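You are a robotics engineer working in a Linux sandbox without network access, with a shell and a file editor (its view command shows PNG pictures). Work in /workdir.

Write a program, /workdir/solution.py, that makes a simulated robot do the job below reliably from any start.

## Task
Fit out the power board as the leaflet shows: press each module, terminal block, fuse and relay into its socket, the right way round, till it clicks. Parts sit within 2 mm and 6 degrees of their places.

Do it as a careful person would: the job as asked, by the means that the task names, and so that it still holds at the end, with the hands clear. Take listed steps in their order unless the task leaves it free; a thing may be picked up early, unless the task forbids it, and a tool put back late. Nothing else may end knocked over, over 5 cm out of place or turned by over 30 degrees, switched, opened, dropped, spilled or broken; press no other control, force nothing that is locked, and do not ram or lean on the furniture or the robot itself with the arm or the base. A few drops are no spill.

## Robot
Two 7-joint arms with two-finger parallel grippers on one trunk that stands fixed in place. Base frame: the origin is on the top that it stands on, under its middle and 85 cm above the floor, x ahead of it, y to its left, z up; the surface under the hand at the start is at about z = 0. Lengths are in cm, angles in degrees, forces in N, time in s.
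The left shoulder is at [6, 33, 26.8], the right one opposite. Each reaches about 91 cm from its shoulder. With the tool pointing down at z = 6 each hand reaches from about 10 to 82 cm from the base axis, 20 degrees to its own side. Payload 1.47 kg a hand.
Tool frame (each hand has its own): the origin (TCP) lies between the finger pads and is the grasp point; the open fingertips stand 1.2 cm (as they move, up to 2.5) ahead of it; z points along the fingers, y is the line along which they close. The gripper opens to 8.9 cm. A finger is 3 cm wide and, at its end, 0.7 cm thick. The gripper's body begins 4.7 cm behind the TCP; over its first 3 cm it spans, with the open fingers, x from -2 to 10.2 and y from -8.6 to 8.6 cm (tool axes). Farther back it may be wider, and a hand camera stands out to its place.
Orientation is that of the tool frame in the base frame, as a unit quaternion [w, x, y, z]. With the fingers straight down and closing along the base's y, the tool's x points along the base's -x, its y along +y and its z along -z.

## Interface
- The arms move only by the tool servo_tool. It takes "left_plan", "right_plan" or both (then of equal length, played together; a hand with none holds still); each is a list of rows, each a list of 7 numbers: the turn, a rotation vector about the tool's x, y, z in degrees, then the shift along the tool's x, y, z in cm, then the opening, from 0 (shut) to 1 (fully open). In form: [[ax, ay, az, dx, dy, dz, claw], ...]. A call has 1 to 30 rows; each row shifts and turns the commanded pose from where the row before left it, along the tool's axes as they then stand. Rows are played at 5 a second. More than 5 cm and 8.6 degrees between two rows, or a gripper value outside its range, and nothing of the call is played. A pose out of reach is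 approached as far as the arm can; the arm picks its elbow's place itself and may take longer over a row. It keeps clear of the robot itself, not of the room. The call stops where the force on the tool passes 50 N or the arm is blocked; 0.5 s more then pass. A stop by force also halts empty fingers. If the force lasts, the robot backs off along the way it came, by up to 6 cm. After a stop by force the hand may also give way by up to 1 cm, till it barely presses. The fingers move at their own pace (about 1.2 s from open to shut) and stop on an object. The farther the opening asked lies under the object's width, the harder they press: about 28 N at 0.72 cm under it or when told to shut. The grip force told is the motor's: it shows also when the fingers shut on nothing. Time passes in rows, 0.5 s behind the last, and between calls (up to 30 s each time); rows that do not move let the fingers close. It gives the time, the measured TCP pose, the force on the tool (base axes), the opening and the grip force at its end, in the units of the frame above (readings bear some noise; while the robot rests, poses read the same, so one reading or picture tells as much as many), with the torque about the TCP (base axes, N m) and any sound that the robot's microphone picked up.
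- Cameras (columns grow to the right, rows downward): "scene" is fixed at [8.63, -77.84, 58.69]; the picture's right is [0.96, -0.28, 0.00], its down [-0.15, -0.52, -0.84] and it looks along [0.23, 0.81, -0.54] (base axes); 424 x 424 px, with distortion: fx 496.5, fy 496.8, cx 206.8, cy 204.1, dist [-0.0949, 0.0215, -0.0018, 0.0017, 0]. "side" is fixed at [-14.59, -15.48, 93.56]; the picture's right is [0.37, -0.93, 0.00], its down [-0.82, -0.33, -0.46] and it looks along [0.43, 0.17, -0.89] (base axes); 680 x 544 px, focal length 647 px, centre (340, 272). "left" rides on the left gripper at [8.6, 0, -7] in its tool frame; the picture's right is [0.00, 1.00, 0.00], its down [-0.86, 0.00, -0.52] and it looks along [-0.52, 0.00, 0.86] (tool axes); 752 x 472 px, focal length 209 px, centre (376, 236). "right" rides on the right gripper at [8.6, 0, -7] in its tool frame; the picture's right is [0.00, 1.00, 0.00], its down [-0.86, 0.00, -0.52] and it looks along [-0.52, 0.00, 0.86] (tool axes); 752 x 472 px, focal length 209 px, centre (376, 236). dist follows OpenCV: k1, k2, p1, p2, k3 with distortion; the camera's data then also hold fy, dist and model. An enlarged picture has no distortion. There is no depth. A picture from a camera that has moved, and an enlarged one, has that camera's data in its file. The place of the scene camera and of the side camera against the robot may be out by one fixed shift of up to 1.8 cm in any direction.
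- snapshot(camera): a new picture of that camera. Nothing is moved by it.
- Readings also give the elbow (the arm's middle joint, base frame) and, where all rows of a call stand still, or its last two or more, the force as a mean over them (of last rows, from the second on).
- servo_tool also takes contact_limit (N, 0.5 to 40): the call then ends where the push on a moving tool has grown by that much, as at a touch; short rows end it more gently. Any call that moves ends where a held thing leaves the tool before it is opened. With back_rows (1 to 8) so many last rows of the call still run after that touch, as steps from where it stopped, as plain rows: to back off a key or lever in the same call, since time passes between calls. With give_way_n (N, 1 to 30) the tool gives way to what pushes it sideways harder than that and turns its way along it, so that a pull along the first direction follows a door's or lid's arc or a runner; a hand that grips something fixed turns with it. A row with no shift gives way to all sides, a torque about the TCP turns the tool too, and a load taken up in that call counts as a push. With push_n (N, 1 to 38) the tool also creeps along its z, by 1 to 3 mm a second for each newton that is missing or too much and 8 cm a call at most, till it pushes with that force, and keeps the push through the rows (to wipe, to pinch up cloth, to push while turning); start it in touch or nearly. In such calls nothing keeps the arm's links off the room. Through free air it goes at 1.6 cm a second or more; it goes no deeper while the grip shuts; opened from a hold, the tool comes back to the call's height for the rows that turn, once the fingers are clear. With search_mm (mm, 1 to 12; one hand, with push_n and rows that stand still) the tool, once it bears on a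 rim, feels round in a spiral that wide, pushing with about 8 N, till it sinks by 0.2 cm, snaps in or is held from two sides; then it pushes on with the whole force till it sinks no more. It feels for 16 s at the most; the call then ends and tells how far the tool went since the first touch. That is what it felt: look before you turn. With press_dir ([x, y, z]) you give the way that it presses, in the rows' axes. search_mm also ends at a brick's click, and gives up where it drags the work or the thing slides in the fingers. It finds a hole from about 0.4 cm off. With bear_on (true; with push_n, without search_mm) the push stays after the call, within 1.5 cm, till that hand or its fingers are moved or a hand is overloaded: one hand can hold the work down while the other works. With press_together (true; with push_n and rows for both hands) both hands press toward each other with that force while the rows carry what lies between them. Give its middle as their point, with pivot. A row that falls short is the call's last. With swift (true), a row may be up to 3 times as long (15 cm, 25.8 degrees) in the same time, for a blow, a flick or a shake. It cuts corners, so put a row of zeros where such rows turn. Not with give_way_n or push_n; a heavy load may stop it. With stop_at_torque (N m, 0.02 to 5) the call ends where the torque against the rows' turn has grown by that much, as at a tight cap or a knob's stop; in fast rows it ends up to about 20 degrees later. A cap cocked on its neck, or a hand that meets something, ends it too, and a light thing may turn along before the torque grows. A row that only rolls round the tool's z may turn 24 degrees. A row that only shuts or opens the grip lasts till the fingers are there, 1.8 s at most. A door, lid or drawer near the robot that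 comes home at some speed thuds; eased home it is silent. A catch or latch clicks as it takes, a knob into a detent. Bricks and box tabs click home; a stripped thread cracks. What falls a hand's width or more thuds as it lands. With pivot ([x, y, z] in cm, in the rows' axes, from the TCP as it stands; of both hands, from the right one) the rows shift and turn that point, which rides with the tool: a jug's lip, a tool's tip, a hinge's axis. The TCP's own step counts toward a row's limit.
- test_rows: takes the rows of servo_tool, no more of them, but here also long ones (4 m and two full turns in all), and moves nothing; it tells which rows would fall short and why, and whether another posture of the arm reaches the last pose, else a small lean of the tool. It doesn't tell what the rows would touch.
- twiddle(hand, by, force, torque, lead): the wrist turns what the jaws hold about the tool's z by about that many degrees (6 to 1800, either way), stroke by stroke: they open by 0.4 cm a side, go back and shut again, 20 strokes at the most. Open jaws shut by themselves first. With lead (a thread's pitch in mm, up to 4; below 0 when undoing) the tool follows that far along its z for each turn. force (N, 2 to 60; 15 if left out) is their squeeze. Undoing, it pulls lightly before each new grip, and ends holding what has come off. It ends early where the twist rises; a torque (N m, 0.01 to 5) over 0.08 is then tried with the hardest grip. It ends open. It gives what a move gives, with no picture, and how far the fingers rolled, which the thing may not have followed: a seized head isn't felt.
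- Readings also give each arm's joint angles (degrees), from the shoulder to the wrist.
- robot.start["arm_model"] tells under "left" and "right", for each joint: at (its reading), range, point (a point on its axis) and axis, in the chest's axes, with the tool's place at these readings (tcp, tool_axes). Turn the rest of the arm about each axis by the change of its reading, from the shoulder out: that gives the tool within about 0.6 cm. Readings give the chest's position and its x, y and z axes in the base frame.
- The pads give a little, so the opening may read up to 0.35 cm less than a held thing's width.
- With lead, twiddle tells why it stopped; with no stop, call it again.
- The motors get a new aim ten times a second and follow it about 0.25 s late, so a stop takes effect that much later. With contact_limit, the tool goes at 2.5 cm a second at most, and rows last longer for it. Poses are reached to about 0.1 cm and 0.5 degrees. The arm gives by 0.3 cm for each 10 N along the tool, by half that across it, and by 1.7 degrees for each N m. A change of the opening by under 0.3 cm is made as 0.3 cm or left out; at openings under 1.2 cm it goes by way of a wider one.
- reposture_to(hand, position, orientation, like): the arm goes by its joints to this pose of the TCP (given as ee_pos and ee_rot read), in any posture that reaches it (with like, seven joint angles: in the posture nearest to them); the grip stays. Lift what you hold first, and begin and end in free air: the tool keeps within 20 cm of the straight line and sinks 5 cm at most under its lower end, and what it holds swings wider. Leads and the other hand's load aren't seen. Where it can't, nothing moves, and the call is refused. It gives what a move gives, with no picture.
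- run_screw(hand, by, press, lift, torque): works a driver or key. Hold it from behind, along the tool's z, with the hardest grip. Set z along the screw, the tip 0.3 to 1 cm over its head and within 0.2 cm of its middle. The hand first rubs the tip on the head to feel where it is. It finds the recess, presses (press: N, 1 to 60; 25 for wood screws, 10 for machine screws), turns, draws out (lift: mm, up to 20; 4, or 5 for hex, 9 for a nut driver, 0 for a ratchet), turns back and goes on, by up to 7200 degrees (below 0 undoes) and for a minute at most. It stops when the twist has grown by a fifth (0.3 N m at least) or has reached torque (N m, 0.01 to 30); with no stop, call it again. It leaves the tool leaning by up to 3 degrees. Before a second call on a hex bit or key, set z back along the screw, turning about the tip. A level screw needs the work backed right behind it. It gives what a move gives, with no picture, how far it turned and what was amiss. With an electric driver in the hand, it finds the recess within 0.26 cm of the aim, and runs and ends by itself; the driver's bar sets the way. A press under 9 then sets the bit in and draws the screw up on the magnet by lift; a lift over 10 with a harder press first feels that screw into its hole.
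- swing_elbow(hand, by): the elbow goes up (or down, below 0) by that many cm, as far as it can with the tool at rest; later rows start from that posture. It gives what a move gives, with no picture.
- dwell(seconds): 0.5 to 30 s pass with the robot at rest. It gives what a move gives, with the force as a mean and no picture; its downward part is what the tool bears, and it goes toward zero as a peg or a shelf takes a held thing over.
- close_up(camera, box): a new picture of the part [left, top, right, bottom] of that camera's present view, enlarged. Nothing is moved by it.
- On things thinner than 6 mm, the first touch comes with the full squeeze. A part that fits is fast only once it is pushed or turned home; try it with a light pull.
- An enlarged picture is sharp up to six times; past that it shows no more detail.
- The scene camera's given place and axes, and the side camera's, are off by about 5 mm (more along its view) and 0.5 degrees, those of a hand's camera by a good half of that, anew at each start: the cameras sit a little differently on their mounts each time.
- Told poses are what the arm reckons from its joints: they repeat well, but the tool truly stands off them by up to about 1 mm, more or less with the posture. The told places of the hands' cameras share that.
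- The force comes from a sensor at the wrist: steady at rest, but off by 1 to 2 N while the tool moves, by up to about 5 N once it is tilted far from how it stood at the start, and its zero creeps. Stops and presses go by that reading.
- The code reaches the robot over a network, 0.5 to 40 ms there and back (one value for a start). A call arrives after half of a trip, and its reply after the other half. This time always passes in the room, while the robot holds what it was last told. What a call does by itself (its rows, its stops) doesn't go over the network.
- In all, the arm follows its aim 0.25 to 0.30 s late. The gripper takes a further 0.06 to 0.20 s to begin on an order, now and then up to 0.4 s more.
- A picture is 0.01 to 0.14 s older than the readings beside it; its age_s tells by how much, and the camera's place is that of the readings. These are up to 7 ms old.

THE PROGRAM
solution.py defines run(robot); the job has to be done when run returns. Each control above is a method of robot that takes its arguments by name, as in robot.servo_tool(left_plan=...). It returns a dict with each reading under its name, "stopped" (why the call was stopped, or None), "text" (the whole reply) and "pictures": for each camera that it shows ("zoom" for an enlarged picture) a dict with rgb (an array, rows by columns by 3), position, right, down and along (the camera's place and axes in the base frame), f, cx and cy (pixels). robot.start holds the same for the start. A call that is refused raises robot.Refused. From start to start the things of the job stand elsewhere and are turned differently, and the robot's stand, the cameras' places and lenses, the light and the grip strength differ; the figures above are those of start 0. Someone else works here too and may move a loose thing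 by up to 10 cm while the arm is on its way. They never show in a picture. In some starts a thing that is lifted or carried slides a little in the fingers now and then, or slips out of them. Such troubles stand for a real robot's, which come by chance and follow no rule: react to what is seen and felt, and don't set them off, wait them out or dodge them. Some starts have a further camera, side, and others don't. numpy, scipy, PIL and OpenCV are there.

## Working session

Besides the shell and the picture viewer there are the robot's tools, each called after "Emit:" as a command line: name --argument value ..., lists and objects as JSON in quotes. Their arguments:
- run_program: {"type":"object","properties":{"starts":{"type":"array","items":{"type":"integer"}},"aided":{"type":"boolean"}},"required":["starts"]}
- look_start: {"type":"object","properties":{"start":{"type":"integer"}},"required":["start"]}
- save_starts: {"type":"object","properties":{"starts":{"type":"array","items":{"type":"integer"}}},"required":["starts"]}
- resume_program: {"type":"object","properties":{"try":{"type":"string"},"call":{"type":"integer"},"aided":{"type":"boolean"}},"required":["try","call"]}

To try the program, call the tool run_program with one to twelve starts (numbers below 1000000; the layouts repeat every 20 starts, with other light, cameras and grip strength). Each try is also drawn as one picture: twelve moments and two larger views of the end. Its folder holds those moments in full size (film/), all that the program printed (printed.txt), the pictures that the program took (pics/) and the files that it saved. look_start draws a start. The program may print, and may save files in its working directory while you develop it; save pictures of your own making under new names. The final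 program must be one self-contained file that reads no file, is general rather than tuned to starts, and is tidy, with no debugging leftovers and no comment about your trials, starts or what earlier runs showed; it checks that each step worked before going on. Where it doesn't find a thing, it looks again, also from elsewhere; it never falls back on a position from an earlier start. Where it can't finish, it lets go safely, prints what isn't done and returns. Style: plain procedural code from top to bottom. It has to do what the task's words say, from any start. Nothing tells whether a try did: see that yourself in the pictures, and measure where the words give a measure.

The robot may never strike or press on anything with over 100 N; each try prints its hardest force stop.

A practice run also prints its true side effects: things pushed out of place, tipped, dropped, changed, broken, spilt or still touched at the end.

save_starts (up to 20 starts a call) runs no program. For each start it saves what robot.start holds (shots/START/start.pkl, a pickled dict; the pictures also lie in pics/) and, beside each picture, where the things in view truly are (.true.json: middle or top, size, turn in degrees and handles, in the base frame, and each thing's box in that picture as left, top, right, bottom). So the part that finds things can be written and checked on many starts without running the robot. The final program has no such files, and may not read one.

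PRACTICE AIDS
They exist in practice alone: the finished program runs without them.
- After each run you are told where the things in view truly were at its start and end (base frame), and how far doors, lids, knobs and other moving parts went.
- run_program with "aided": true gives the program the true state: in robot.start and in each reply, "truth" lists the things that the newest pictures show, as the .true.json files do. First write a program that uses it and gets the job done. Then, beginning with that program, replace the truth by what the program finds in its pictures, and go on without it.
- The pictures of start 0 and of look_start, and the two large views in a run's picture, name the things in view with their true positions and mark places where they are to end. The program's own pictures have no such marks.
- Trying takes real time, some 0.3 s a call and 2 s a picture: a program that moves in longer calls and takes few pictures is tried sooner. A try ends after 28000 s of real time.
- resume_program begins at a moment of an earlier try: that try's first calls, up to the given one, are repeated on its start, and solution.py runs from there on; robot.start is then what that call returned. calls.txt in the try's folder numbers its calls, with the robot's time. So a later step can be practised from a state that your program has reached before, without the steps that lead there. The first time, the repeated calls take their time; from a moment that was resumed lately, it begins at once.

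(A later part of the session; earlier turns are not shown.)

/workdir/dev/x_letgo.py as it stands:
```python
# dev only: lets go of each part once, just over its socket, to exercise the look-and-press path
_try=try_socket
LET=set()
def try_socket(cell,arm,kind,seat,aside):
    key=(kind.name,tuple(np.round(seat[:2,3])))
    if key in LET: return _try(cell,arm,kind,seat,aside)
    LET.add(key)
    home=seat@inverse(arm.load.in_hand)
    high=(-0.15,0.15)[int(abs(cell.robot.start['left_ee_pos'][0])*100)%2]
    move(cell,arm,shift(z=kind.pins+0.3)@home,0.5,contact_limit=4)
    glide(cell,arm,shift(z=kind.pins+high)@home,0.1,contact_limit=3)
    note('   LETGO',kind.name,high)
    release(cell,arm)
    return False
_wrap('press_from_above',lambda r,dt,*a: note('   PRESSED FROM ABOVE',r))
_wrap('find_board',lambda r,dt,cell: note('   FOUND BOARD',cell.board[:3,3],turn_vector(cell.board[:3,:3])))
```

Emit:
run_program --starts '[123,128]' --aided true

```text
start 123: the program ran to its end; ended at 3730 s after 2489 calls; force stops 0; side effects: none; picture: runs/034_start123/film.png
truly, at the start (base frame, cm): plug-in relay middle [29.8, 18.2, 2.7], turned 108.0 degrees; plug-in relay middle [27.7, 10.5, 2.7], turned -175.0 degrees; red blade fuse middle [20.1, 12.8, 1.1], turned 61.0 degrees; blue blade fuse middle [5.1, 7.3, 0.2], turned -39.0 degrees; yellow blade fuse middle [17.5, 24.1, 0.2], turned -91.0 degrees; small terminal block middle [9.8, -19.6, 1.0], turned 26.0 degrees; large terminal block middle [20.5, -17.0, 1.9], turned 155.0 degrees; driver module middle [27.3, -32.7, 1.0], turned 5.0 degrees; controller module middle [26.2, -17.8, 1.6], turned -96.0 degrees; micro servo middle [60.8, 20.8, 21.1], turned -98.0 degrees; fifth-lowest-row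 far-left drawer middle [61.9, 20.9, 26.2], slid to 0.0 (shut 0.0, open 11.8); long relay middle [57.9, 14.9, 26.3], turned -82.0 degrees; fourth-lowest-row far-left drawer middle [61.9, 20.9, 21.7], slid to 0.0 (shut 0.0, open 11.8); relays drawer middle [61.9, 20.9, 30.7], slid to 0.0 (shut 0.0, open 11.8); battery holder middle [59.6, 19.5, 15.4], turned -88.0 degrees; fifth-lowest-row second-from-left drawer middle [61.9, 14.9, 26.2], slid to 0.0 (shut 0.0, open 11.8)
truly, at the end (base frame, cm): plug-in relay middle [25.5, -1.6, 5.2], turned -90.0 degrees; plug-in relay middle [26.3, 3.6, 4.1], turned -91.0 degrees; red blade fuse middle [22.1, 4.1, 3.3], turned 90.0 degrees; blue blade fuse middle [23.6, 0.9, 2.3], turned -75.0 degrees; yellow blade fuse middle [22.1, -2.3, 3.2], turned 90.0 degrees; small terminal block middle [18.5, 2.6, 3.2], turned -90.0 degrees; large terminal block middle [18.5, -4.2, 3.2], turned -90.0 degrees; driver module middle [26.1, -6.0, 3.3], turned -90.0 degrees; controller module middle [24.3, -10.2, 3.1], turned -90.0 degrees; servo horn middle [24.9, 42.8, 7.1], turned to -0.0 degrees (shut -92.0, open 92.0); three-way terminal block middle [27.8, 56.5, 0.7], turned -62.0 degrees; practice board middle [22.0, 54.0, 0.8], turned -86.0 degrees; servo angle dial middle [19.1, 43.8, 3.9], turned to -0.0 degrees (shut -90.0, open 90.0); battery pack middle [24.1, 36.2, 4.6], turned -90.0 degrees; servo tester switch middle [18.7, 39.4, 3.2], turned to -12.0 degrees (shut -12.0, open 12.0); servo tester middle [21.5, 40.0, 3.5], turned -90.0 degrees
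truly, parts that move: fifth-lowest-row far-left drawer slides from 0 (shut) to 118 (open) mm: 0 at the start, 0 to 0 on the way, 0 at the end; fourth-lowest-row far-left drawer slides from 0 (shut) to 118 (open) mm: 0 at the start, 0 to 0 on the way, 0 at the end; relays drawer slides from 0 (shut) to 118 (open) mm: 0 at the start, 0 to 0 on the way, 0 at the end; fifth-lowest-row second-from-left drawer slides from 0 (shut) to 118 (open) mm: 0 at the start, 0 to 0 on the way, 0 at the end; boards drawer slides from 0 (shut) to 118 (open) mm: 0 at the start, 0 to 0 on the way, 0 at the end; terminals drawer slides from 0 (shut) to 118 (open) mm: 0 at the start, 0 to 0 on the way, 0 at the end; servo horn turns from -92 (shut) to 92 (open) degrees: -0 at the start, -0 to -0 on the way, -0 at the end; servo angle dial turns from -90 (shut) to 90 (open) degrees: -0 at the start, -0 to -0 on the way, -0 at the end
Setback with the controller module: the controller module did not go home
Setback with the driver module: the driver module did not go home
Setback with the small terminal block: the left arm finds no way to the part
Setback with the red blade fuse: the right arm was stopped on its way: the red blade fuse has left the fingers
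Setback with the red blade fuse: the red blade fuse did not go home
Setback with the blue blade fuse: the blue blade fuse did not go home
Setback with the blue blade fuse: neither hand can get at the blue blade fuse
Setback with the blue blade fuse: neither hand can get at the blue blade fuse
Setback with the blue blade fuse: neither hand can get at the blue blade fuse
Setback with the blue blade fuse: neither hand can get at the blue blade fuse
Setback with the blue blade fuse: neither hand can get at the blue blade fuse
Setback with the blue blade fuse: neither hand can get at the blue blade fuse
Setback with the blue blade fuse: neither hand can get at the blue blade fuse
Setback with the blue blade fuse: neither hand can get at the blue blade fuse
Setback with the blue blade fuse: neither hand can get at the blue blade fuse
Setback with the blue blade fuse: neither hand can get at the blue blade fuse
Setback with the blue blade fuse: neither hand can get at the blue blade fuse
Setback with the blue blade fuse: neither hand can get at the blue blade fuse
Setback with the blue blade fuse: neither hand can get at the blue blade fuse
Setback with the blue blade fuse: neither hand can get at the blue blade fuse
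Setback with the yellow blade fuse: the yellow blade fuse did not go home
Setback with the plug-in relay: the plug-in relay did not go home
The plug-in relay is not to be found.
The blue blade fuse is not to be found.
The plug-in relay is not to be found.
Not done: blue blade fuse, plug-in relay
t 3730.2 calls 2489

start 128: the program ran to its end; ended at 3897 s after 2654 calls; force stops 0; side effects: none; picture: runs/034_start128/film.png
truly, at the start (base frame, cm): plug-in relay middle [37.3, 26.2, 1.8], turned -55.0 degrees; plug-in relay middle [34.3, 11.1, 2.7], turned -27.0 degrees; red blade fuse middle [25.2, 15.2, 1.1], turned -76.0 degrees; blue blade fuse middle [17.5, 12.1, 0.2], turned -74.0 degrees; yellow blade fuse middle [19.5, 27.5, 0.2], turned 154.0 degrees; small terminal block middle [24.0, -27.0, 1.9], turned -103.0 degrees; large terminal block middle [21.4, -20.3, 1.9], turned -72.0 degrees; driver module middle [33.8, -25.7, 1.9], turned 41.0 degrees; controller module middle [31.2, -17.8, 1.6], turned -96.0 degrees; breadboard middle [61.9, -3.0, 21.8], turned -90.0 degrees; power board leaflet middle [48.0, -1.0, 13.3], turned -90.0 degrees; nuts drawer middle [66.9, -14.9, 30.7], slid to 0.0 (shut 0.0, open 11.8); fifth-lowest-row sixth-from-left drawer middle [66.9, -9.0, 26.2], slid to 0.0 (shut 0.0, open 11.8); proto drawer middle [66.8, -17.9, 35.0], slid to 0.0 (shut 0.0, open 11.8); fifth-lowest-row fifth-from-left drawer middle [66.9, -3.0, 26.2], slid to 0.0 (shut 0.0, open 11.8); fifth-lowest-row seventh-from-left drawer middle [66.9, -14.9, 26.2], slid to 0.0 (shut 0.0, open 11.8)
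truly, at the end (base frame, cm): plug-in relay middle [31.3, -1.6, 4.1], turned -89.0 degrees; plug-in relay middle [31.3, 3.4, 4.1], turned -90.0 degrees; red blade fuse middle [27.1, 3.9, 3.3], turned -90.0 degrees; blue blade fuse middle [27.1, 0.6, 3.3], turned -90.0 degrees; yellow blade fuse middle [28.6, -2.2, 2.3], turned 81.0 degrees; small terminal block middle [23.5, 2.4, 3.2], turned -91.0 degrees; large terminal block middle [23.5, -4.4, 3.2], turned -89.0 degrees; driver module middle [31.1, -6.2, 3.3], turned -90.0 degrees; controller module middle [29.4, -10.4, 3.0], turned -90.0 degrees; servo horn middle [29.9, 42.8, 7.1], turned to -0.0 degrees (shut -92.0, open 92.0); practice board middle [27.0, 54.0, 0.8], turned -86.0 degrees; servo angle dial middle [24.1, 43.8, 3.9], turned to -0.0 degrees (shut -90.0, open 90.0); three-way terminal block middle [32.8, 56.5, 0.7], turned -62.0 degrees; jumper wire middle [27.0, 62.9, 0.2], turned -15.0 degrees; jumper wire middle [22.9, 60.1, 0.2], turned -55.0 degrees; alcohol dispenser middle [25.0, 75.0, 4.4], turned -90.0 degrees
truly, parts that move: nuts drawer slides from 0 (shut) to 118 (open) mm: 0 at the start, 0 to 0 on the way, 0 at the end; fifth-lowest-row sixth-from-left drawer slides from 0 (shut) to 118 (open) mm: 0 at the start, 0 to 0 on the way, 0 at the end; proto drawer slides from 0 (shut) to 118 (open) mm: 0 at the start, 0 to 0 on the way, 0 at the end; fifth-lowest-row fifth-from-left drawer slides from 0 (shut) to 118 (open) mm: 0 at the start, 0 to 0 on the way, 0 at the end; fifth-lowest-row seventh-from-left drawer slides from 0 (shut) to 118 (open) mm: 0 at the start, 0 to 0 on the way, 0 at the end; boards drawer slides from 0 (shut) to 118 (open) mm: 0 at the start, 0 to 0 on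 the way, 0 at the end; relays drawer slides from 0 (shut) to 118 (open) mm: 0 at the start, 0 to 0 on the way, 0 at the end; terminals drawer slides from 0 (shut) to 118 (open) mm: 0 at the start, 0 to 0 on the way, 0 at the end
yellow blade fuse: the yellow blade fuse did not stay between the fingers
Setback with the yellow blade fuse: neither hand can get at the yellow blade fuse
Setback with the yellow blade fuse: neither hand can get at the yellow blade fuse
Setback with the yellow blade fuse: neither hand can get at the yellow blade fuse
Setback with the yellow blade fuse: neither hand can get at the yellow blade fuse
Setback with the yellow blade fuse: neither hand can get at the yellow blade fuse
Setback with the yellow blade fuse: neither hand can get at the yellow blade fuse
Setback with the yellow blade fuse: neither hand can get at the yellow blade fuse
Setback with the yellow blade fuse: neither hand can get at the yellow blade fuse
Setback with the yellow blade fuse: neither hand can get at the yellow blade fuse
Setback with the yellow blade fuse: neither hand can get at the yellow blade fuse
Setback with the yellow blade fuse: neither hand can get at the yellow blade fuse
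Setback with the yellow blade fuse: neither hand can get at the yellow blade fuse
Setback with the yellow blade fuse: neither hand can get at the yellow blade fuse
Setback with the yellow blade fuse: neither hand can get at the yellow blade fuse
Setback with the yellow blade fuse: neither hand can get at the yellow blade fuse
Setback with the yellow blade fuse: neither hand can get at the yellow blade fuse
Setback with the yellow blade fuse: neither hand can get at the yellow blade fuse
Setback with the yellow blade fuse: neither hand can get at the yellow blade fuse
Setback with the yellow blade fuse: neither hand can get at the yellow blade fuse
Setback with the yellow blade fuse: neither hand can get at the yellow blade fuse
Setback with the yellow blade fuse: neither hand can get at the yellow blade fuse
Setback with the yellow blade fuse: neither hand can get at the yellow blade fuse
Setback with the yellow blade fuse: neither hand can get at the yellow blade fuse
Setback with the yellow blade fuse: neither hand can get at the yellow blade fuse
Setback with the yellow blade fuse: neither hand can get at the yellow blade fuse
Setback with the yellow blade fuse: neither hand can get at the yellow blade fuse
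Setback with the yellow blade fuse: neither hand can get at the yellow blade fuse
Setback with the yellow blade fuse: neither hand can get at the yellow blade fuse
Setback with the yellow blade fuse: neither hand can get at the yellow blade fuse
Not done: yellow blade fuse
t 3896.7 calls 2654
```

```bash
cd /workdir; for r in 034_start123 034_start128; do echo $r; grep -E "SETBACK|EXC|WRONG|STANDING|===== [a-z]|LETGO|PRESSED|FOUND|^BOARD" runs/$r/dev.txt | cut -c1-150 | uniq -c | head -75; done
```

```text
034_start123
      1    FOUND BOARD [23.2  -3.09  1.85] [ 0.05  0.   -0.03]
      1 BOARD [22.83 -3.03  2.11] [ 0.   0.  -0.2]
      1 ===== controller module t 92.5 call 70
      1    LETGO controller module -0.15
      1    STANDING (array([-0.01,  0.  ,  0.24]), array([-0.38,  0.04, -0.75]))
      1    PRESSED FROM ABOVE False
      1    STANDING (array([-0.02, -0.02,  0.28]), array([ 0.44, -5.45,  2.47]))
      1 SETBACK see_home<fit_once<fit_part the controller module did not go home
      1    FOUND BOARD [22.91 -3.04  2.11] [ 0.    0.   -0.01]
      1 ===== driver module t 299.9 call 224
      1    LETGO driver module -0.15
      1    STANDING (array([-0.01,  0.03, -0.39]), array([ 0.38, -1.06,  0.  ]))
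      1    PRESSED FROM ABOVE False
      1    STANDING (array([ 0.03, -0.02,  0.32]), array([ 0.46, -2.05,  0.42]))
      1 SETBACK see_home<fit_once<fit_part the driver module did not go home
      1    FOUND BOARD [22.93 -3.    2.11] [ 0.    0.   -0.05]
      1 ===== large terminal block t 530.2 call 396
      1    LETGO large terminal block -0.15
      1    STANDING (array([-0.01, -0.01,  0.19]), array([-0.81, -0.88, -0.36]))
      1    PRESSED FROM ABOVE True
      1 ===== small terminal block t 589.7 call 449
      1 SETBACK approach<pick_up<fit_once the left arm finds no way to the part
      1    FOUND BOARD [22.92 -3.07  2.11] [ 0.    0.   -0.03]
      1    LETGO small terminal block -0.15
      1    STANDING (array([ 0.01, -0.  ,  0.26]), array([ 0.51,  0.22, -0.21]))
      1    PRESSED FROM ABOVE True
      1 ===== red blade fuse t 780.0 call 572
      1 SETBACK swing<travel<visit the right arm was stopped on its way: the red blade fuse has left the fingers
      1    FOUND BOARD [22.93 -3.02  2.11] [ 0.    0.   -0.11]
      1    LETGO red blade fuse -0.15
      2    STANDING None
      1 SETBACK see_home<fit_once<fit_part the red blade fuse did not go home
      1    FOUND BOARD [22.94 -3.02  2.11] [ 0.    0.   -0.12]
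      1 ===== blue blade fuse t 1174.7 call 843
      1    LETGO blue blade fuse -0.15
      2    STANDING None
      1 SETBACK see_home<fit_once<fit_part the blue blade fuse did not go home
      1    FOUND BOARD [22.94 -3.02  2.11] [ 0.    0.   -0.12]
      1 SETBACK bring_out<fit_once<fit_part neither hand can get at the blue blade fuse
      1    FOUND BOARD [22.95 -2.98  2.11] [ 0.    0.   -0.09]
      1 SETBACK bring_out<fit_once<fit_part neither hand can get at the blue blade fuse
      1    FOUND BOARD [22.93 -3.    2.11] [ 0.    0.   -0.07]
      1 SETBACK bring_out<fit_once<fit_part neither hand can get at the blue blade fuse
      1    FOUND BOARD [22.93 -3.04  2.11] [ 0.    0.   -0.11]
      1 SETBACK bring_out<fit_once<fit_part neither hand can get at the blue blade fuse
      1    FOUND BOARD [22.93 -3.03  2.11] [ 0.    0.   -0.15]
      1 SETBACK bring_out<fit_once<fit_part neither hand can get at the blue blade fuse
      1    FOUND BOARD [22.94 -3.02  2.11] [ 0.    0.   -0.11]
      1 SETBACK bring_out<fit_once<fit_part neither hand can get at the blue blade fuse
      1    FOUND BOARD [22.95 -3.01  2.11] [ 0.    0.   -0.14]
      1 SETBACK bring_out<fit_once<fit_part neither hand can get at the blue blade fuse
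      1    FOUND BOARD [22.92 -3.02  2.11] [ 0.    0.   -0.12]
      1 SETBACK bring_out<fit_once<fit_part neither hand can get at the blue blade fuse
      1    FOUND BOARD [22.94 -3.    2.11] [ 0.   0.  -0.1]
      1 SETBACK bring_out<fit_once<fit_part neither hand can get at the blue blade fuse
      1    FOUND BOARD [22.93 -3.02  2.11] [ 0.    0.   -0.14]
      1 SETBACK bring_out<fit_once<fit_part neither hand can get at the blue blade fuse
      1    FOUND BOARD [22.93 -3.03  2.11] [ 0.    0.   -0.11]
      1 SETBACK bring_out<fit_once<fit_part neither hand can get at the blue blade fuse
      1    FOUND BOARD [22.94 -3.01  2.11] [ 0.    0.   -0.12]
      1 SETBACK bring_out<fit_once<fit_part neither hand can get at the blue blade fuse
      1    FOUND BOARD [22.93 -3.03  2.11] [ 0.    0.   -0.12]
      1 SETBACK bring_out<fit_once<fit_part neither hand can get at the blue blade fuse
      1    FOUND BOARD [22.96 -3.04  2.11] [ 0.   0.  -0.1]
      1 SETBACK bring_out<fit_once<fit_part neither hand can get at the blue blade fuse
      1 ===== yellow blade fuse t 2060.1 call 1316
      1    LETGO yellow blade fuse -0.15
      2    STANDING None
      1 SETBACK see_home<fit_once<fit_part the yellow blade fuse did not go home
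      1    FOUND BOARD [22.93 -3.01  2.11] [ 0.    0.   -0.14]
      1 ===== plug-in relay t 2346.8 call 1526
      1    LETGO plug-in relay -0.15
      1    STANDING (array([0.03, 0.01, 0.85]), array([-0.73, -1.01, -0.71]))
      1    PRESSED FROM ABOVE True
      1 ===== plug-in relay t 2423.1 call 1592
034_start128
      1    FOUND BOARD [27.87 -2.82  2.03] [-0.    0.04 -0.19]
      1 BOARD [27.82 -3.03  2.12] [ 0.   0.  -0.2]
      1 ===== controller module t 85.7 call 68
      1    LETGO controller module 0.15
      1    STANDING (array([-0.  ,  0.01,  0.18]), array([ 0.78, -1.18, -0.81]))
      1    PRESSED FROM ABOVE False
      1    STANDING (array([-0.01, -0.03,  0.22]), array([ 0.74, -4.87,  1.45]))
      1 SETBACK see_home<fit_once<fit_part the controller module did not go home
      1    FOUND BOARD [27.89 -3.05  2.12] [ 0.    0.   -0.15]
      1 SETBACK try_socket<try_socket<put_in the left hand did not get where it was sent: stopped in row 2 (left hand): the force on the tool changed by as mu
      1    FOUND BOARD [27.89 -3.2   2.12] [ 0.    0.   -0.55]
      1 SETBACK try_socket<try_socket<put_in the left hand did not get where it was sent: stopped in row 2 (left hand): the force on the tool changed by as mu
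      1    FOUND BOARD [27.88 -3.13  2.12] [ 0.    0.   -0.52]
      1 SETBACK board_nearby<put_in<fit_once the power board is not where it was
      1    FOUND BOARD [27.88 -3.13  2.12] [ 0.    0.   -0.53]
      1    LETGO controller module 0.15
      1 SETBACK board_nearby<standing_in_socket<see_home the power board is not where it was
      1    FOUND BOARD [27.84 -3.02  2.12] [ 0.    0.   -0.39]
      1    STANDING (array([-0.  ,  0.  ,  0.37]), array([-0.77, -0.7 , -0.68]))
      1    PRESSED FROM ABOVE False
      1    STANDING (array([-0.04, -0.02,  0.82]), array([-3.42, -0.13, -0.6 ]))
      1 SETBACK see_home<fit_once<fit_part the controller module did not go home
      1    FOUND BOARD [27.93 -3.14  2.12] [ 0.    0.   -0.27]
      1 SETBACK grasp<pick_up<fit_once the controller module did not come squarely between the fingers
      1    FOUND BOARD [27.92 -3.12  2.12] [ 0.    0.   -0.26]
      1 SETBACK try_socket<try_socket<put_in the left hand did not get where it was sent: stopped in row 2 (left hand): the force on the tool changed by as mu
      1    FOUND BOARD [27.88 -3.06  2.12] [ 0.    0.   -0.29]
      1 SETBACK try_socket<try_socket<put_in the right hand did not get where it was sent: stopped in row 2 (right hand): the force on the tool changed by as 
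      1    FOUND BOARD [27.93 -3.06  2.12] [ 0.    0.   -0.17]
      1 SETBACK board_nearby<put_in<fit_once the power board is not where it was
      1    FOUND BOARD [27.89 -3.04  2.12] [ 0.    0.   -0.26]
      1    STANDING (array([0.04, 0.02, 0.45]), array([-1.2 ,  0.22, -0.12]))
      1    PRESSED FROM ABOVE False
      1    STANDING (array([-0.02,  0.02,  0.83]), array([-3.4 , -0.66, -1.39]))
      1 SETBACK see_home<fit_once<fit_part the controller module did not go home
      1    FOUND BOARD [27.95 -3.11  2.12] [ 0.    0.   -0.26]
      1 SETBACK try_socket<try_socket<put_in the right hand did not get where it was sent: stopped in row 2 (right hand): the force on the tool changed by as 
      1    FOUND BOARD [27.97 -3.18  2.12] [ 0.   0.  -0.3]
      1 SETBACK try_socket<try_socket<put_in the right hand did not get where it was sent: stopped in row 2 (right hand): the force on the tool changed by as 
      1 ===== driver module t 1433.5 call 1047
      1    LETGO driver module 0.15
      2    STANDING None
      1 SETBACK see_home<fit_once<fit_part the driver module did not go home
      1    FOUND BOARD [27.92 -3.18  2.12] [ 0.    0.   -0.34]
      1 SETBACK try_socket<try_socket<put_in the left hand did not get where it was sent: stopped in row 2 (left hand): the force on the tool changed by as mu
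      1    FOUND BOARD [27.94 -3.16  2.12] [ 0.    0.   -0.34]
      1 SETBACK put_in<fit_once<fit_part the driver module does not enter its socket
      1    FOUND BOARD [27.99 -3.26  2.12] [ 0.   0.  -0.2]
      1 ===== large terminal block t 1840.3 call 1387
      1    LETGO large terminal block 0.15
      1    STANDING (array([-0.03, -0.  ,  0.41]), array([-1.63, -3.17, -0.71]))
      1    PRESSED FROM ABOVE True
      1 ===== small terminal block t 1897.2 call 1439
      1    LETGO small terminal block 0.15
      1    STANDING (array([-0.03, -0.01,  0.25]), array([ 0.1 , -1.41, -0.07]))
      1    PRESSED FROM ABOVE True
      1 ===== red blade fuse t 1955.2 call 1492
      1    LETGO red blade fuse 0.15
      2    STANDING None
      1 SETBACK see_home<fit_once<fit_part the red blade fuse did not go home
      1    FOUND BOARD [27.99 -3.23  2.12] [ 0.    0.   -0.11]
      1 ===== blue blade fuse t 2238.1 call 1694
      1    LETGO blue blade fuse 0.15
      1    STANDING (array([-0.01,  0.01,  0.76]), array([-0.74,  0.99,  0.65]))
      1    PRESSED FROM ABOVE True
      1 ===== yellow blade fuse t 2372.4 call 1801
      1 SETBACK close_in<pick_up<bring_out the yellow blade fuse is no longer where it was
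      1    FOUND BOARD [28.02 -3.22  2.12] [ 0.    0.   -0.13]
      1    LETGO yellow blade fuse 0.15
      2    STANDING None
      1 SETBACK see_home<fit_once<fit_part the yellow blade fuse did not go home
      1    FOUND BOARD [28.01 -3.23  2.12] [ 0.    0.   -0.14]
      1 SETBACK pinch<pick_up<bring_out the yellow blade fuse did not stay between the fingers
      1    FOUND BOARD [27.94 -3.12  2.12] [ 0.    0.   -0.23]
      1 SETBACK bring_out<fit_once<fit_part neither hand can get at the yellow blade fuse
```

```bash
cd /workdir && cat dv.sh; ./dv.sh 034_start128 95 300 170 | head -150
```

```text
#!/bin/bash
# usage: dv.sh run from-regex to-regex
awk "/$2/,/$3/" runs/$1/dev.txt | sed -E "s/(left|right) joints allow a turn about the tool's z of: \[[^]]*\]( \| )?//g; s/<run<<module>//; s/<run//; s/the force on the tool changed by as much as was asked.*/TOUCH/; s/\{'contact_limit': ([0-9.]+)\}/cl\1/; s/ +/ /g" | cut -c1-${4:-220}
#2 t1.9 survey<run l [31.95 19.93 34.63] F [-0.1 0.3 -0.1] w 8.88 g 0.0 
 route left 2 0.0s
#3 t4.6 swing<travel<park l [27.27 39.64 32.38] q [ 19 -52 -20 138 -16 96 -48] 
#4 t6.2 swing<travel<park l [27.5 57.98 30.4 ] q [ 8 -40 -41 129 -26 86 -1] 
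#5 t7.2 swing<travel<visit r [27.96 -5.97 27.93] q [ 54 -25 -2 133 -1 73 -128] 
 FOUND BOARD [27.87 -2.82 2.03] [-0. 0.04 -0.19]
#8 t9.7 swing<travel<visit r [32.46 -2.82 20.05] q [ 45 -11 4 133 1 58 -132] 
#12 t12.1 swing<travel<visit r [37.13 -2.77 14.67] q [ 40 10 -2 117 13 69 -148] 
#15 t15.1 swing<travel<visit r [29. -8.18 19.7 ] q [ 27 -41 20 162 27 41 -152] 
#18 t17.9 swing<travel<visit r [ 27.87 -15.76 15.26] q [ 2 -46 18 170 52 58 -104] 
#21 t21.4 swing<travel<visit r [27.87 -0.57 17.53] q [ 28 7 36 118 -15 80 -20] 
#24 t24.3 swing<travel<visit r [30.88 -2.8 17.37] q [ 50 5 -10 120 19 78 32] 
#27 t27.4 swing<travel<visit r [20.73 3.06 14.68] q [ 29 11 50 121 -23 76 88] 
#30 t30.9 swing<travel<park r [ 42.55 -27.9 28.81] q [ 19 -15 4 125 -25 82 44] 
#31 t33.3 swing<travel<park r [ 27.54 -57.9 30.37] q [ 8 -41 -41 129 -26 86 -1] 
 route left 2 0.0s
#32 t35.5 swing<travel<visit l [27.84 18.62 25.39] q [ 21 -46 17 150 1 74 -75] 
#33 t37.4 swing<travel<visit l [32.45 -2.85 19.95] q [ 24 -3 29 125 2 58 -128] 
#37 t39.9 swing<travel<visit l [37.17 -2.82 14.66] q [ 14 19 32 109 4 68 -136] 
 route left 2 0.0s
#40 t42.8 swing<travel<visit l [34.86 5.91 19.61] q [ 63 -20 -10 147 -37 46 -92] 
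#41 t44.2 swing<travel<visit l [27.57 4.57 15.84] q [ 84 -40 -46 168 -68 19 -77] 
#44 t47.7 swing<travel<visit l [30.04 1.08 19.7 ] q [ 85 -27 -55 156 -108 -7 4] 
#45 t50.0 swing<travel<visit l [27.87 10.14 15.32] q [ 76 -11 -56 144 -146 -36 84] 
 route left 2 0.0s
#48 t54.9 swing<travel<visit l [27.87 5.75 14.68] q [ 42 -32 14 170 -78 17 40] 
#49 t57.1 swing<travel<visit l [27.82 -4.93 17.51] q [ 77 16 -13 106 -8 82 -23] 
#52 t60.0 swing<travel<visit l [32.22 -2.87 20.05] q [ 86 17 -47 106 29 87 30] 
#55 t63.0 swing<travel<visit l [20.25 -9.95 17.35] q [ 69 18 12 103 -18 83 84] 
BOARD [27.82 -3.03 2.12] [ 0. 0. -0.2]
#58 t68.0 swing<travel<visit l [30.13 3.93 26.77] q [ 68 -10 -8 120 -15 82 -24] 
#59 t70.8 swing<travel<visit l [30.57 16.88 26.95] q [ 70 -37 -32 137 -13 82 -133] 
 pose_in controller module [17] [17.25 12.31 2.23] tilt 115 score 2.7 merit 0.15 lead 0.3
 pose_in red blade fuse [17] [25.22 15.17 1.24] tilt 96 score 5.7 merit 0.29 lead 1.0
 pose_in blue blade fuse [17] [17.5 12.09 0.18] tilt 79 score 6.2 merit 0.33 lead 0.2
 pose_in yellow blade fuse [17] [19.6 27.62 -0.14] tilt 94 score 5.2 merit 0.24 lead 0.2
 pose_in plug-in relay [17] [23.23 19.93 2.01] tilt 19 score 3.2 merit 0.14 lead 1.7
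 pose_in plug-in relay [17] [12.05 32.17 2.15] tilt 46 score 4.5 merit 0.16 lead 1.7
 pose_in red blade fuse [18] [25.2 15.15 1.08] tilt 82 score 6.6 merit 0.35 lead 0.4
 pose_in plug-in relay [18] [37.7 26.3 1.26] tilt 2 score 15.9 merit 0.50 lead 0.2
 pose_in plug-in relay [18] [34.32 10.9 2.76] tilt 4 score 11.1 merit 0.41 lead 0.2
 pose_in plug-in relay [18] [22.83 20.5 2.71] tilt 86 score 2.1 merit 0.10 lead 1.0
 pose_in plug-in relay [18] [23.16 19.72 3.33] tilt 18 score 2.2 merit 0.10 lead 1.8
 route left 2 0.0s
#63 t78.6 swing<travel<park l [30.43 26.92 31.27] q [ 54 -38 -26 130 -16 99 -101] 
#64 t81.3 swing<travel<park l [27.55 57.97 30.38] q [ 8 -41 -41 129 -26 86 -1] 
#65 t84.7 swing<travel<visit r [ 30.61 -22.87 26.66] q [ 66 -45 -34 140 -18 86 -136] 
 pose_in large terminal block [19] [ 21.29 -20.27 1.2 ] tilt 7 score 7.5 merit 0.40 lead 0.4
 pose_in small terminal block [19] [ 21.39 -20.28 1.85] tilt 137 score 4.6 merit 0.34 lead 0.2
 pose_in small terminal block [19] [ 23.98 -27.03 1.53] tilt 3 score 3.3 merit 0.26 lead 0.2
 pose_in plug-in relay [19] [ 12.1 -31.26 1.5 ] tilt 56 score 3.9 merit 0.07 lead 0.4
 pose_in controller module [20] [ 31.21 -17.76 1.8 ] tilt 17 score 15.2 merit 0.43 lead 0.4
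 pose_in controller module [20] [ 31.37 -17.62 1.07] tilt 16 score 14.6 merit 0.40 lead 0.1
 pose_in driver module [20] [ 33.83 -25.75 1.7 ] tilt 7 score 5.0 merit 0.29 lead 0.4
 pose_in large terminal block [20] [ 21.33 -20.27 1.6 ] tilt 4 score 8.0 merit 0.48 lead 0.1
 pose_in small terminal block [20] [ 21.33 -20.38 1.27] tilt 41 score 5.0 merit 0.30 lead 0.0
 pose_in small terminal block [20] [ 23.95 -26.95 2.41] tilt 0 score 3.8 merit 0.34 lead 0.0
 pose_in blue blade fuse [20] [ 30.21 -17.86 1.91] tilt 87 score 3.2 merit 0.16 lead 0.4
 pose_in blue blade fuse [20] [ 31.54 -18.02 1.8 ] tilt 77 score 2.8 merit 0.16 lead 0.2
 pose_in yellow blade fuse [20] [ 30.73 -16.78 1.81] tilt 160 score 2.9 merit 0.40 lead 0.2
===== controller module t 85.7 call 68
#69 t93.8 swing<travel<visit r [ 35.98 -14.22 11.73] q [ 63 -13 -29 149 -17 44 -73] 
 route right 2 0.0s
#72 t96.9 swing<travel<visit r [ 31.36 -17.88 15.23] q [ 48 -34 -19 160 -11 49 -13] 
#73 t99.1 swing<travel<visit r [ 34.49 -13.18 11.77] q [ 55 -13 -22 149 0 45 63] 
 pose_in controller module [21, 22] [ 31.21 -17.85 1.65] tilt 0 score 32.8 merit 0.44 lead 24.4
 pose_in blue blade fuse [21, 22] [ 30.11 -17.97 1.75] tilt 85 score 4.1 merit 0.09 lead 0.3
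PLAN plan_direct left ax1 w1.81/3.0 f0.82 tip [ 0. 0. -0.08] z [ 0. 0. -1.] cost -23.2 0.5s
 route right 2 0.0s
#76 t104.0 swing<travel<park r [ 34.18 -29.23 22.52] q [ 32 -43 -24 151 -12 67 35] 
#77 t105.4 swing<travel<park r [ 27.5 -57.9 30.5] q [ 8 -41 -41 129 -26 86 -1] 
#78 t107.0 set_fingers<approach<pick_up l [27.58 57.93 30.39] F [-0.1 0. -0.1] w 3.08 g 0.0 
 route left 2 0.0s
#79 t108.7 swing<travel<visit l [26.7 27.34 24.48] q [ 33 -50 -8 152 -12 84 -44] 
#80 t111.8 swing<travel<visit l [ 31.26 -17.77 11.5 ] q [ 64 25 0 102 0 52 -123] 
 track track<close_in v [23] sup 0.51 d(tool) [-0.04 -0.04 -0.03] [0. 0. 0.]
#83 t115.7 close_in<pick_up<fit_once l cl6 [ 31.24 -17.83 5.81] F [-0.3 0.2 0.2] w 3.08 g 0.0 
 track track<close_in v [23, 24] sup 0.45 d(tool) [ 0.01 0.02 -0.02] [0. 0. 0.]
#86 t118.5 close_in<pick_up<fit_once l cl6 [ 31.25 -17.8 5.43] F [-0.2 0.1 -0.1] w 3.08 g 0.1 
#87 t120.1 slide_over<grasp<pick_up l cl3 [ 31.18 -17.85 4.03] F [-0.1 0.3 0.1] w 3.08 g 0.0 
#88 t121.2 set_fingers<grasp<pick_up l [ 31.19 -17.85 4.04] F [0. 0.2 0.3] w 1.84 g 27.7 
#89 t122.3 pick_up<fit_once<fit_part l [ 31.19 -17.82 5.27] F [-0.1 0.2 -0.1] w 1.84 g 28.2 
#90 t123.5 pick_up<fit_once<fit_part l [ 31.17 -17.79 11.46] F [ 0.2 0.4 -0.1] w 1.84 g 27.8 
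 track track<seen_in_hand v [25] sup 0.33 d(tool) [ 0.01 -0.02 0. ] [ 0.02 -0.47 0.2 ]
#93 t125.8 swing<travel<visit l [ 29.24 -10.18 11.95] q [ 62 12 -1 121 1 47 -119] 
 track track<seen_in_hand v [26] sup 0.36 d(tool) [ 0. -0. -0.] [ 0.06 -0.45 0.04]
 board_nearby v 27 [ 0.01 -0. 0.03] [ 0. -0.01 -0. ]
#97 t129.5 put_in<fit_once<fit_part l cl5 [ 29.24 -10.19 7.22] F [ 0.2 0.1 -0.1] w 1.84 g 28.3 
 track track<seen_in_hand v [28] sup 0.36 d(tool) [ 0.01 -0. 0. ] [ 0.06 0.21 -0.05]
 board_nearby v 29 [ 0.02 0.01 -0.01] [-0. -0.01 0.01]
#101 t131.7 try_socket<put_in<fit_once l cl4 [ 29.23 -10.11 6.28] F [ 0. 0.1 -0.4] w 1.84 g 28.3 
#102 t132.6 try_socket<put_in<fit_once l cl3 [ 29.22 -10.19 6.19] F [-0.4 -0.5 0.5] w 1.84 g 27.8 
 LETGO controller module 0.15
#103 t133.8 set_fingers<release<try_socket l [ 29.23 -10.19 6.19] F [0. 0.2 0. ] w 3.04 g 0.1 
#104 t135.1 put_in<fit_once<fit_part l [ 29.2 -10.18 9.16] F [-0.1 0.3 -0.1] w 3.04 g 0.1 
#105 t135.8 set_fingers<put_in<fit_once l [ 29.21 -10.19 9.18] F [-0.1 0.2 -0.2] w 3.04 g 0.1 
 board_nearby v 30 [0.05 0. 0.01] [-0. -0.01 0.07]
 track track<standing_in_socket v [31] sup 0.16 d(tool) [ 0.01 0. -0.19] [-0.79 -1.18 0.8 ]
 track track<standing_in_socket v [31] sup 0.15 d(tool) [ 0.02 -0.01 0.19] [ 0.5 -1.11 0.83]
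 STANDING (array([-0. , 0.01, 0.18]), array([ 0.78, -1.18, -0.81]))
#110 t139.2 press_from_above<see_home<fit_once l [ 29.19 -10.15 13.1 ] F [-0.2 0.3 -0.1] w 3.04 g 0.1 
#111 t140.5 set_fingers<press_from_above<see_home l [ 29.21 -10.18 13.12] F [0.1 0.2 0. ] w 0.0 g 20.4 
#112 t143.1 swing<travel<visit l [ 29.24 -10.21 12.42] q [ 62 12 0 121 0 48 -28] 
 board_nearby v 32 [0.06 0. 0.01] [0. 0. 0.07]
#115 t146.8 press_from_above<see_home<fit_once l cl4 [ 29.2 -10.24 7.03] F [0.1 0.2 0. ] w 0.0 g 20.6 
#116 t149.0 press_from_above<see_home<fit_once l cl3 [ 29.24 -10.24 6.41] F [-0.5 0.1 0.5] w 0.0 g 20.4 stopped in row 8 (left hand): TOUCH
#117 t149.8 press<press_from_above<see_home l [ 29.21 -10.25 6.38] F [-0.9 0.1 1.9] w 0.0 g 21.0 
#118 t150.5 press<press_from_above<see_home l [ 29.23 -10.23 6.31] F [-0.9 0.7 3.4] w 0.0 g 22.1 
#119 t151.2 press<press_from_above<see_home l [ 29.23 -10.24 6.26] F [-1.8 2.1 6. ] w 0.0 g 21.6 
#120 t152.0 press<press_from_above<see_home l [ 29.21 -10.22 6.24] F [-2. 1.3 7.7] w 0.0 g 21.8 
#121 t152.7 press<press_from_above<see_home l [ 29.19 -10.22 6.2 ] F [-1.1 2.1 9.3] w 0.0 g 21.6 
#122 t153.5 press<press_from_above<see_home l [ 29.14 -10.23 6.1 ] F [-1. 1.2 9.9] w 0.0 g 21.8 
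#123 t154.3 press<press_from_above<see_home l [ 29.13 -10.24 6.05] F [-3.1 2.3 12.7] w 0.0 g 21.7 
#124 t155.0 press<press_from_above<see_home l [ 29.11 -10.25 5.99] F [-2.2 3.1 14.2] w 0.0 g 22.3 
#125 t155.7 press<press_from_above<see_home l [ 29.1 -10.25 5.95] F [-2.2 2.2 15.5] w 0.0 g 21.6 
#126 t156.5 press<press_from_above<see_home l [ 29.1 -10.25 5.94] F [-2.5 3.3 18.1] w 0.0 g 21.9 
#127 t157.2 press<press_from_above<see_home l [ 29.09 -10.25 5.94] F [-1.2 2.3 18.8] w 0.0 g 21.4 
#128 t157.9 press<press_from_above<see_home l [ 29.08 -10.25 5.95] F [-2.1 4.2 23.1] w 0.0 g 21.9 
#129 t158.7 press<press_from_above<see_home l [ 29.08 -10.25 5.95] F [-2.3 3.3 24.1] w 0.0 g 22.0 
#130 t159.4 press<press_from_above<see_home l [ 29.08 -10.25 5.95] F [-1.5 3.5 26.7] w 0.0 g 22.2 
#131 t160.2 press<press_from_above<see_home l [ 29.08 -10.25 5.94] F [-1.7 2.7 27.9] w 0.0 g 22.1 
#132 t160.9 press<press_from_above<see_home l [ 29.07 -10.25 5.93] F [-1.2 4.7 31.6] w 0.0 g 22.3 
#133 t161.6 press<press_from_above<see_home l [ 29.07 -10.24 5.93] F [-0.8 2.7 30.7] w 0.0 g 22.6 
#134 t162.4 press<press_from_above<see_home l [ 29.07 -10.24 5.93] F [-0.8 1.6 31.6] w 0.0 g 22.0 
#135 t163.1 press<press_from_above<see_home l [ 29.06 -10.24 5.92] F [-0.7 1.5 31.4] w 0.0 g 21.9 
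#136 t163.8 press<press_from_above<see_home l [ 29.06 -10.24 5.91] F [-1.2 2.3 33.5] w 0.0 g 21.8 
#137 t165.6 press_from_above<see_home<fit_once l [ 29.09 -10.18 8.91] F [ 0.1 0.2 -0.1] w 0.0 g 20.6 
#138 t166.9 set_fingers<press_from_above<see_home l [ 29.08 -10.18 8.91] F [0. 0.1 0. ] w 3.48 g 0.0 
 PRESSED FROM ABOVE False
 board_nearby v 33 [ 0.12 -0.07 0.05] [0.01 0. 0.08]
 track track<standing_in_socket v [34] sup 0.42 d(tool) [ 0. 0.02 -0.18] [ 3.57 -0.93 -2.33]
 track track<standing_in_socket v [34] sup 0.42 d(tool) [0.03 0.02 0.2 ] [ 4.89 -0.76 -1.35]
 STANDING (array([-0.01, -0.03, 0.22]), array([ 0.74, -4.87, 1.45]))
#143 t170.3 see_home<fit_once<fit_part l [ 29.01 -10.25 13.39] F [ 0.1 0.1 -0.2] w 3.48 g 0.0 
SETBACK see_home<fit_once<fit_part the controller module did not go home
 route left 2 0.0s
#145 t174.2 swing<travel<park l [23.59 15.37 22.4 ] q [ 51 -53 2 160 -8 68 -1] 
#146 t176.6 swing<travel<park l [27.62 57.86 30.42] q [ 8 -40 -41 129 -25 86 -1] 
#147 t180.5 swing<travel<visit r [27.96 -6.02 27.97] q [ 66 -26 -12 133 -6 73 -124] 
 FOUND BOARD [27.89 -3.05 2.12] [ 0. 0. -0.15]
#151 t183.8 swing<travel<visit r [ 30.56 -17.61 26.64] q [ 56 -34 -22 138 -7 80 -140] 
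 pose_in large terminal block [37] [ 21.29 -20.34 1.63] tilt 8 score 6.0 merit 0.30 lead 0.0
 pose_in small terminal block [37] [ 21.43 -20.32 2.44] tilt 127 score 4.1 merit 0.26 lead 0.2
 pose_in plug-in relay [37] [ 12.64 -31.81 2.1 ] tilt 58 score 2.9 merit 0.08 lead 1.1
 pose_in plug-in relay [37] [ 7.19 -27.45 1.59] tilt 23 score 2.9 merit 0.24 lead 0.2
 pose_in plug-in relay [37] [ 25.49 -24.44 2.42] tilt 60 score 6.5 merit 0.08 lead 0.2
 pose_in driver module [38] [ 33.76 -25.74 2.1 ] tilt 4 score 7.0 merit 0.38 lead 0.5
 pose_in large terminal block [38] [ 21.42 -20.28 2.37] tilt 166 score 7.0 merit 0.46 lead 0.5
 pose_in large terminal block [38] [ 24.15 -26.71 1.87] tilt 78 score 2.6 merit 0.22 lead 1.1
 pose_in small terminal block [38] [ 21.42 -20.39 2.12] tilt 127 score 4.9 merit 0.33 lead 0.4
```

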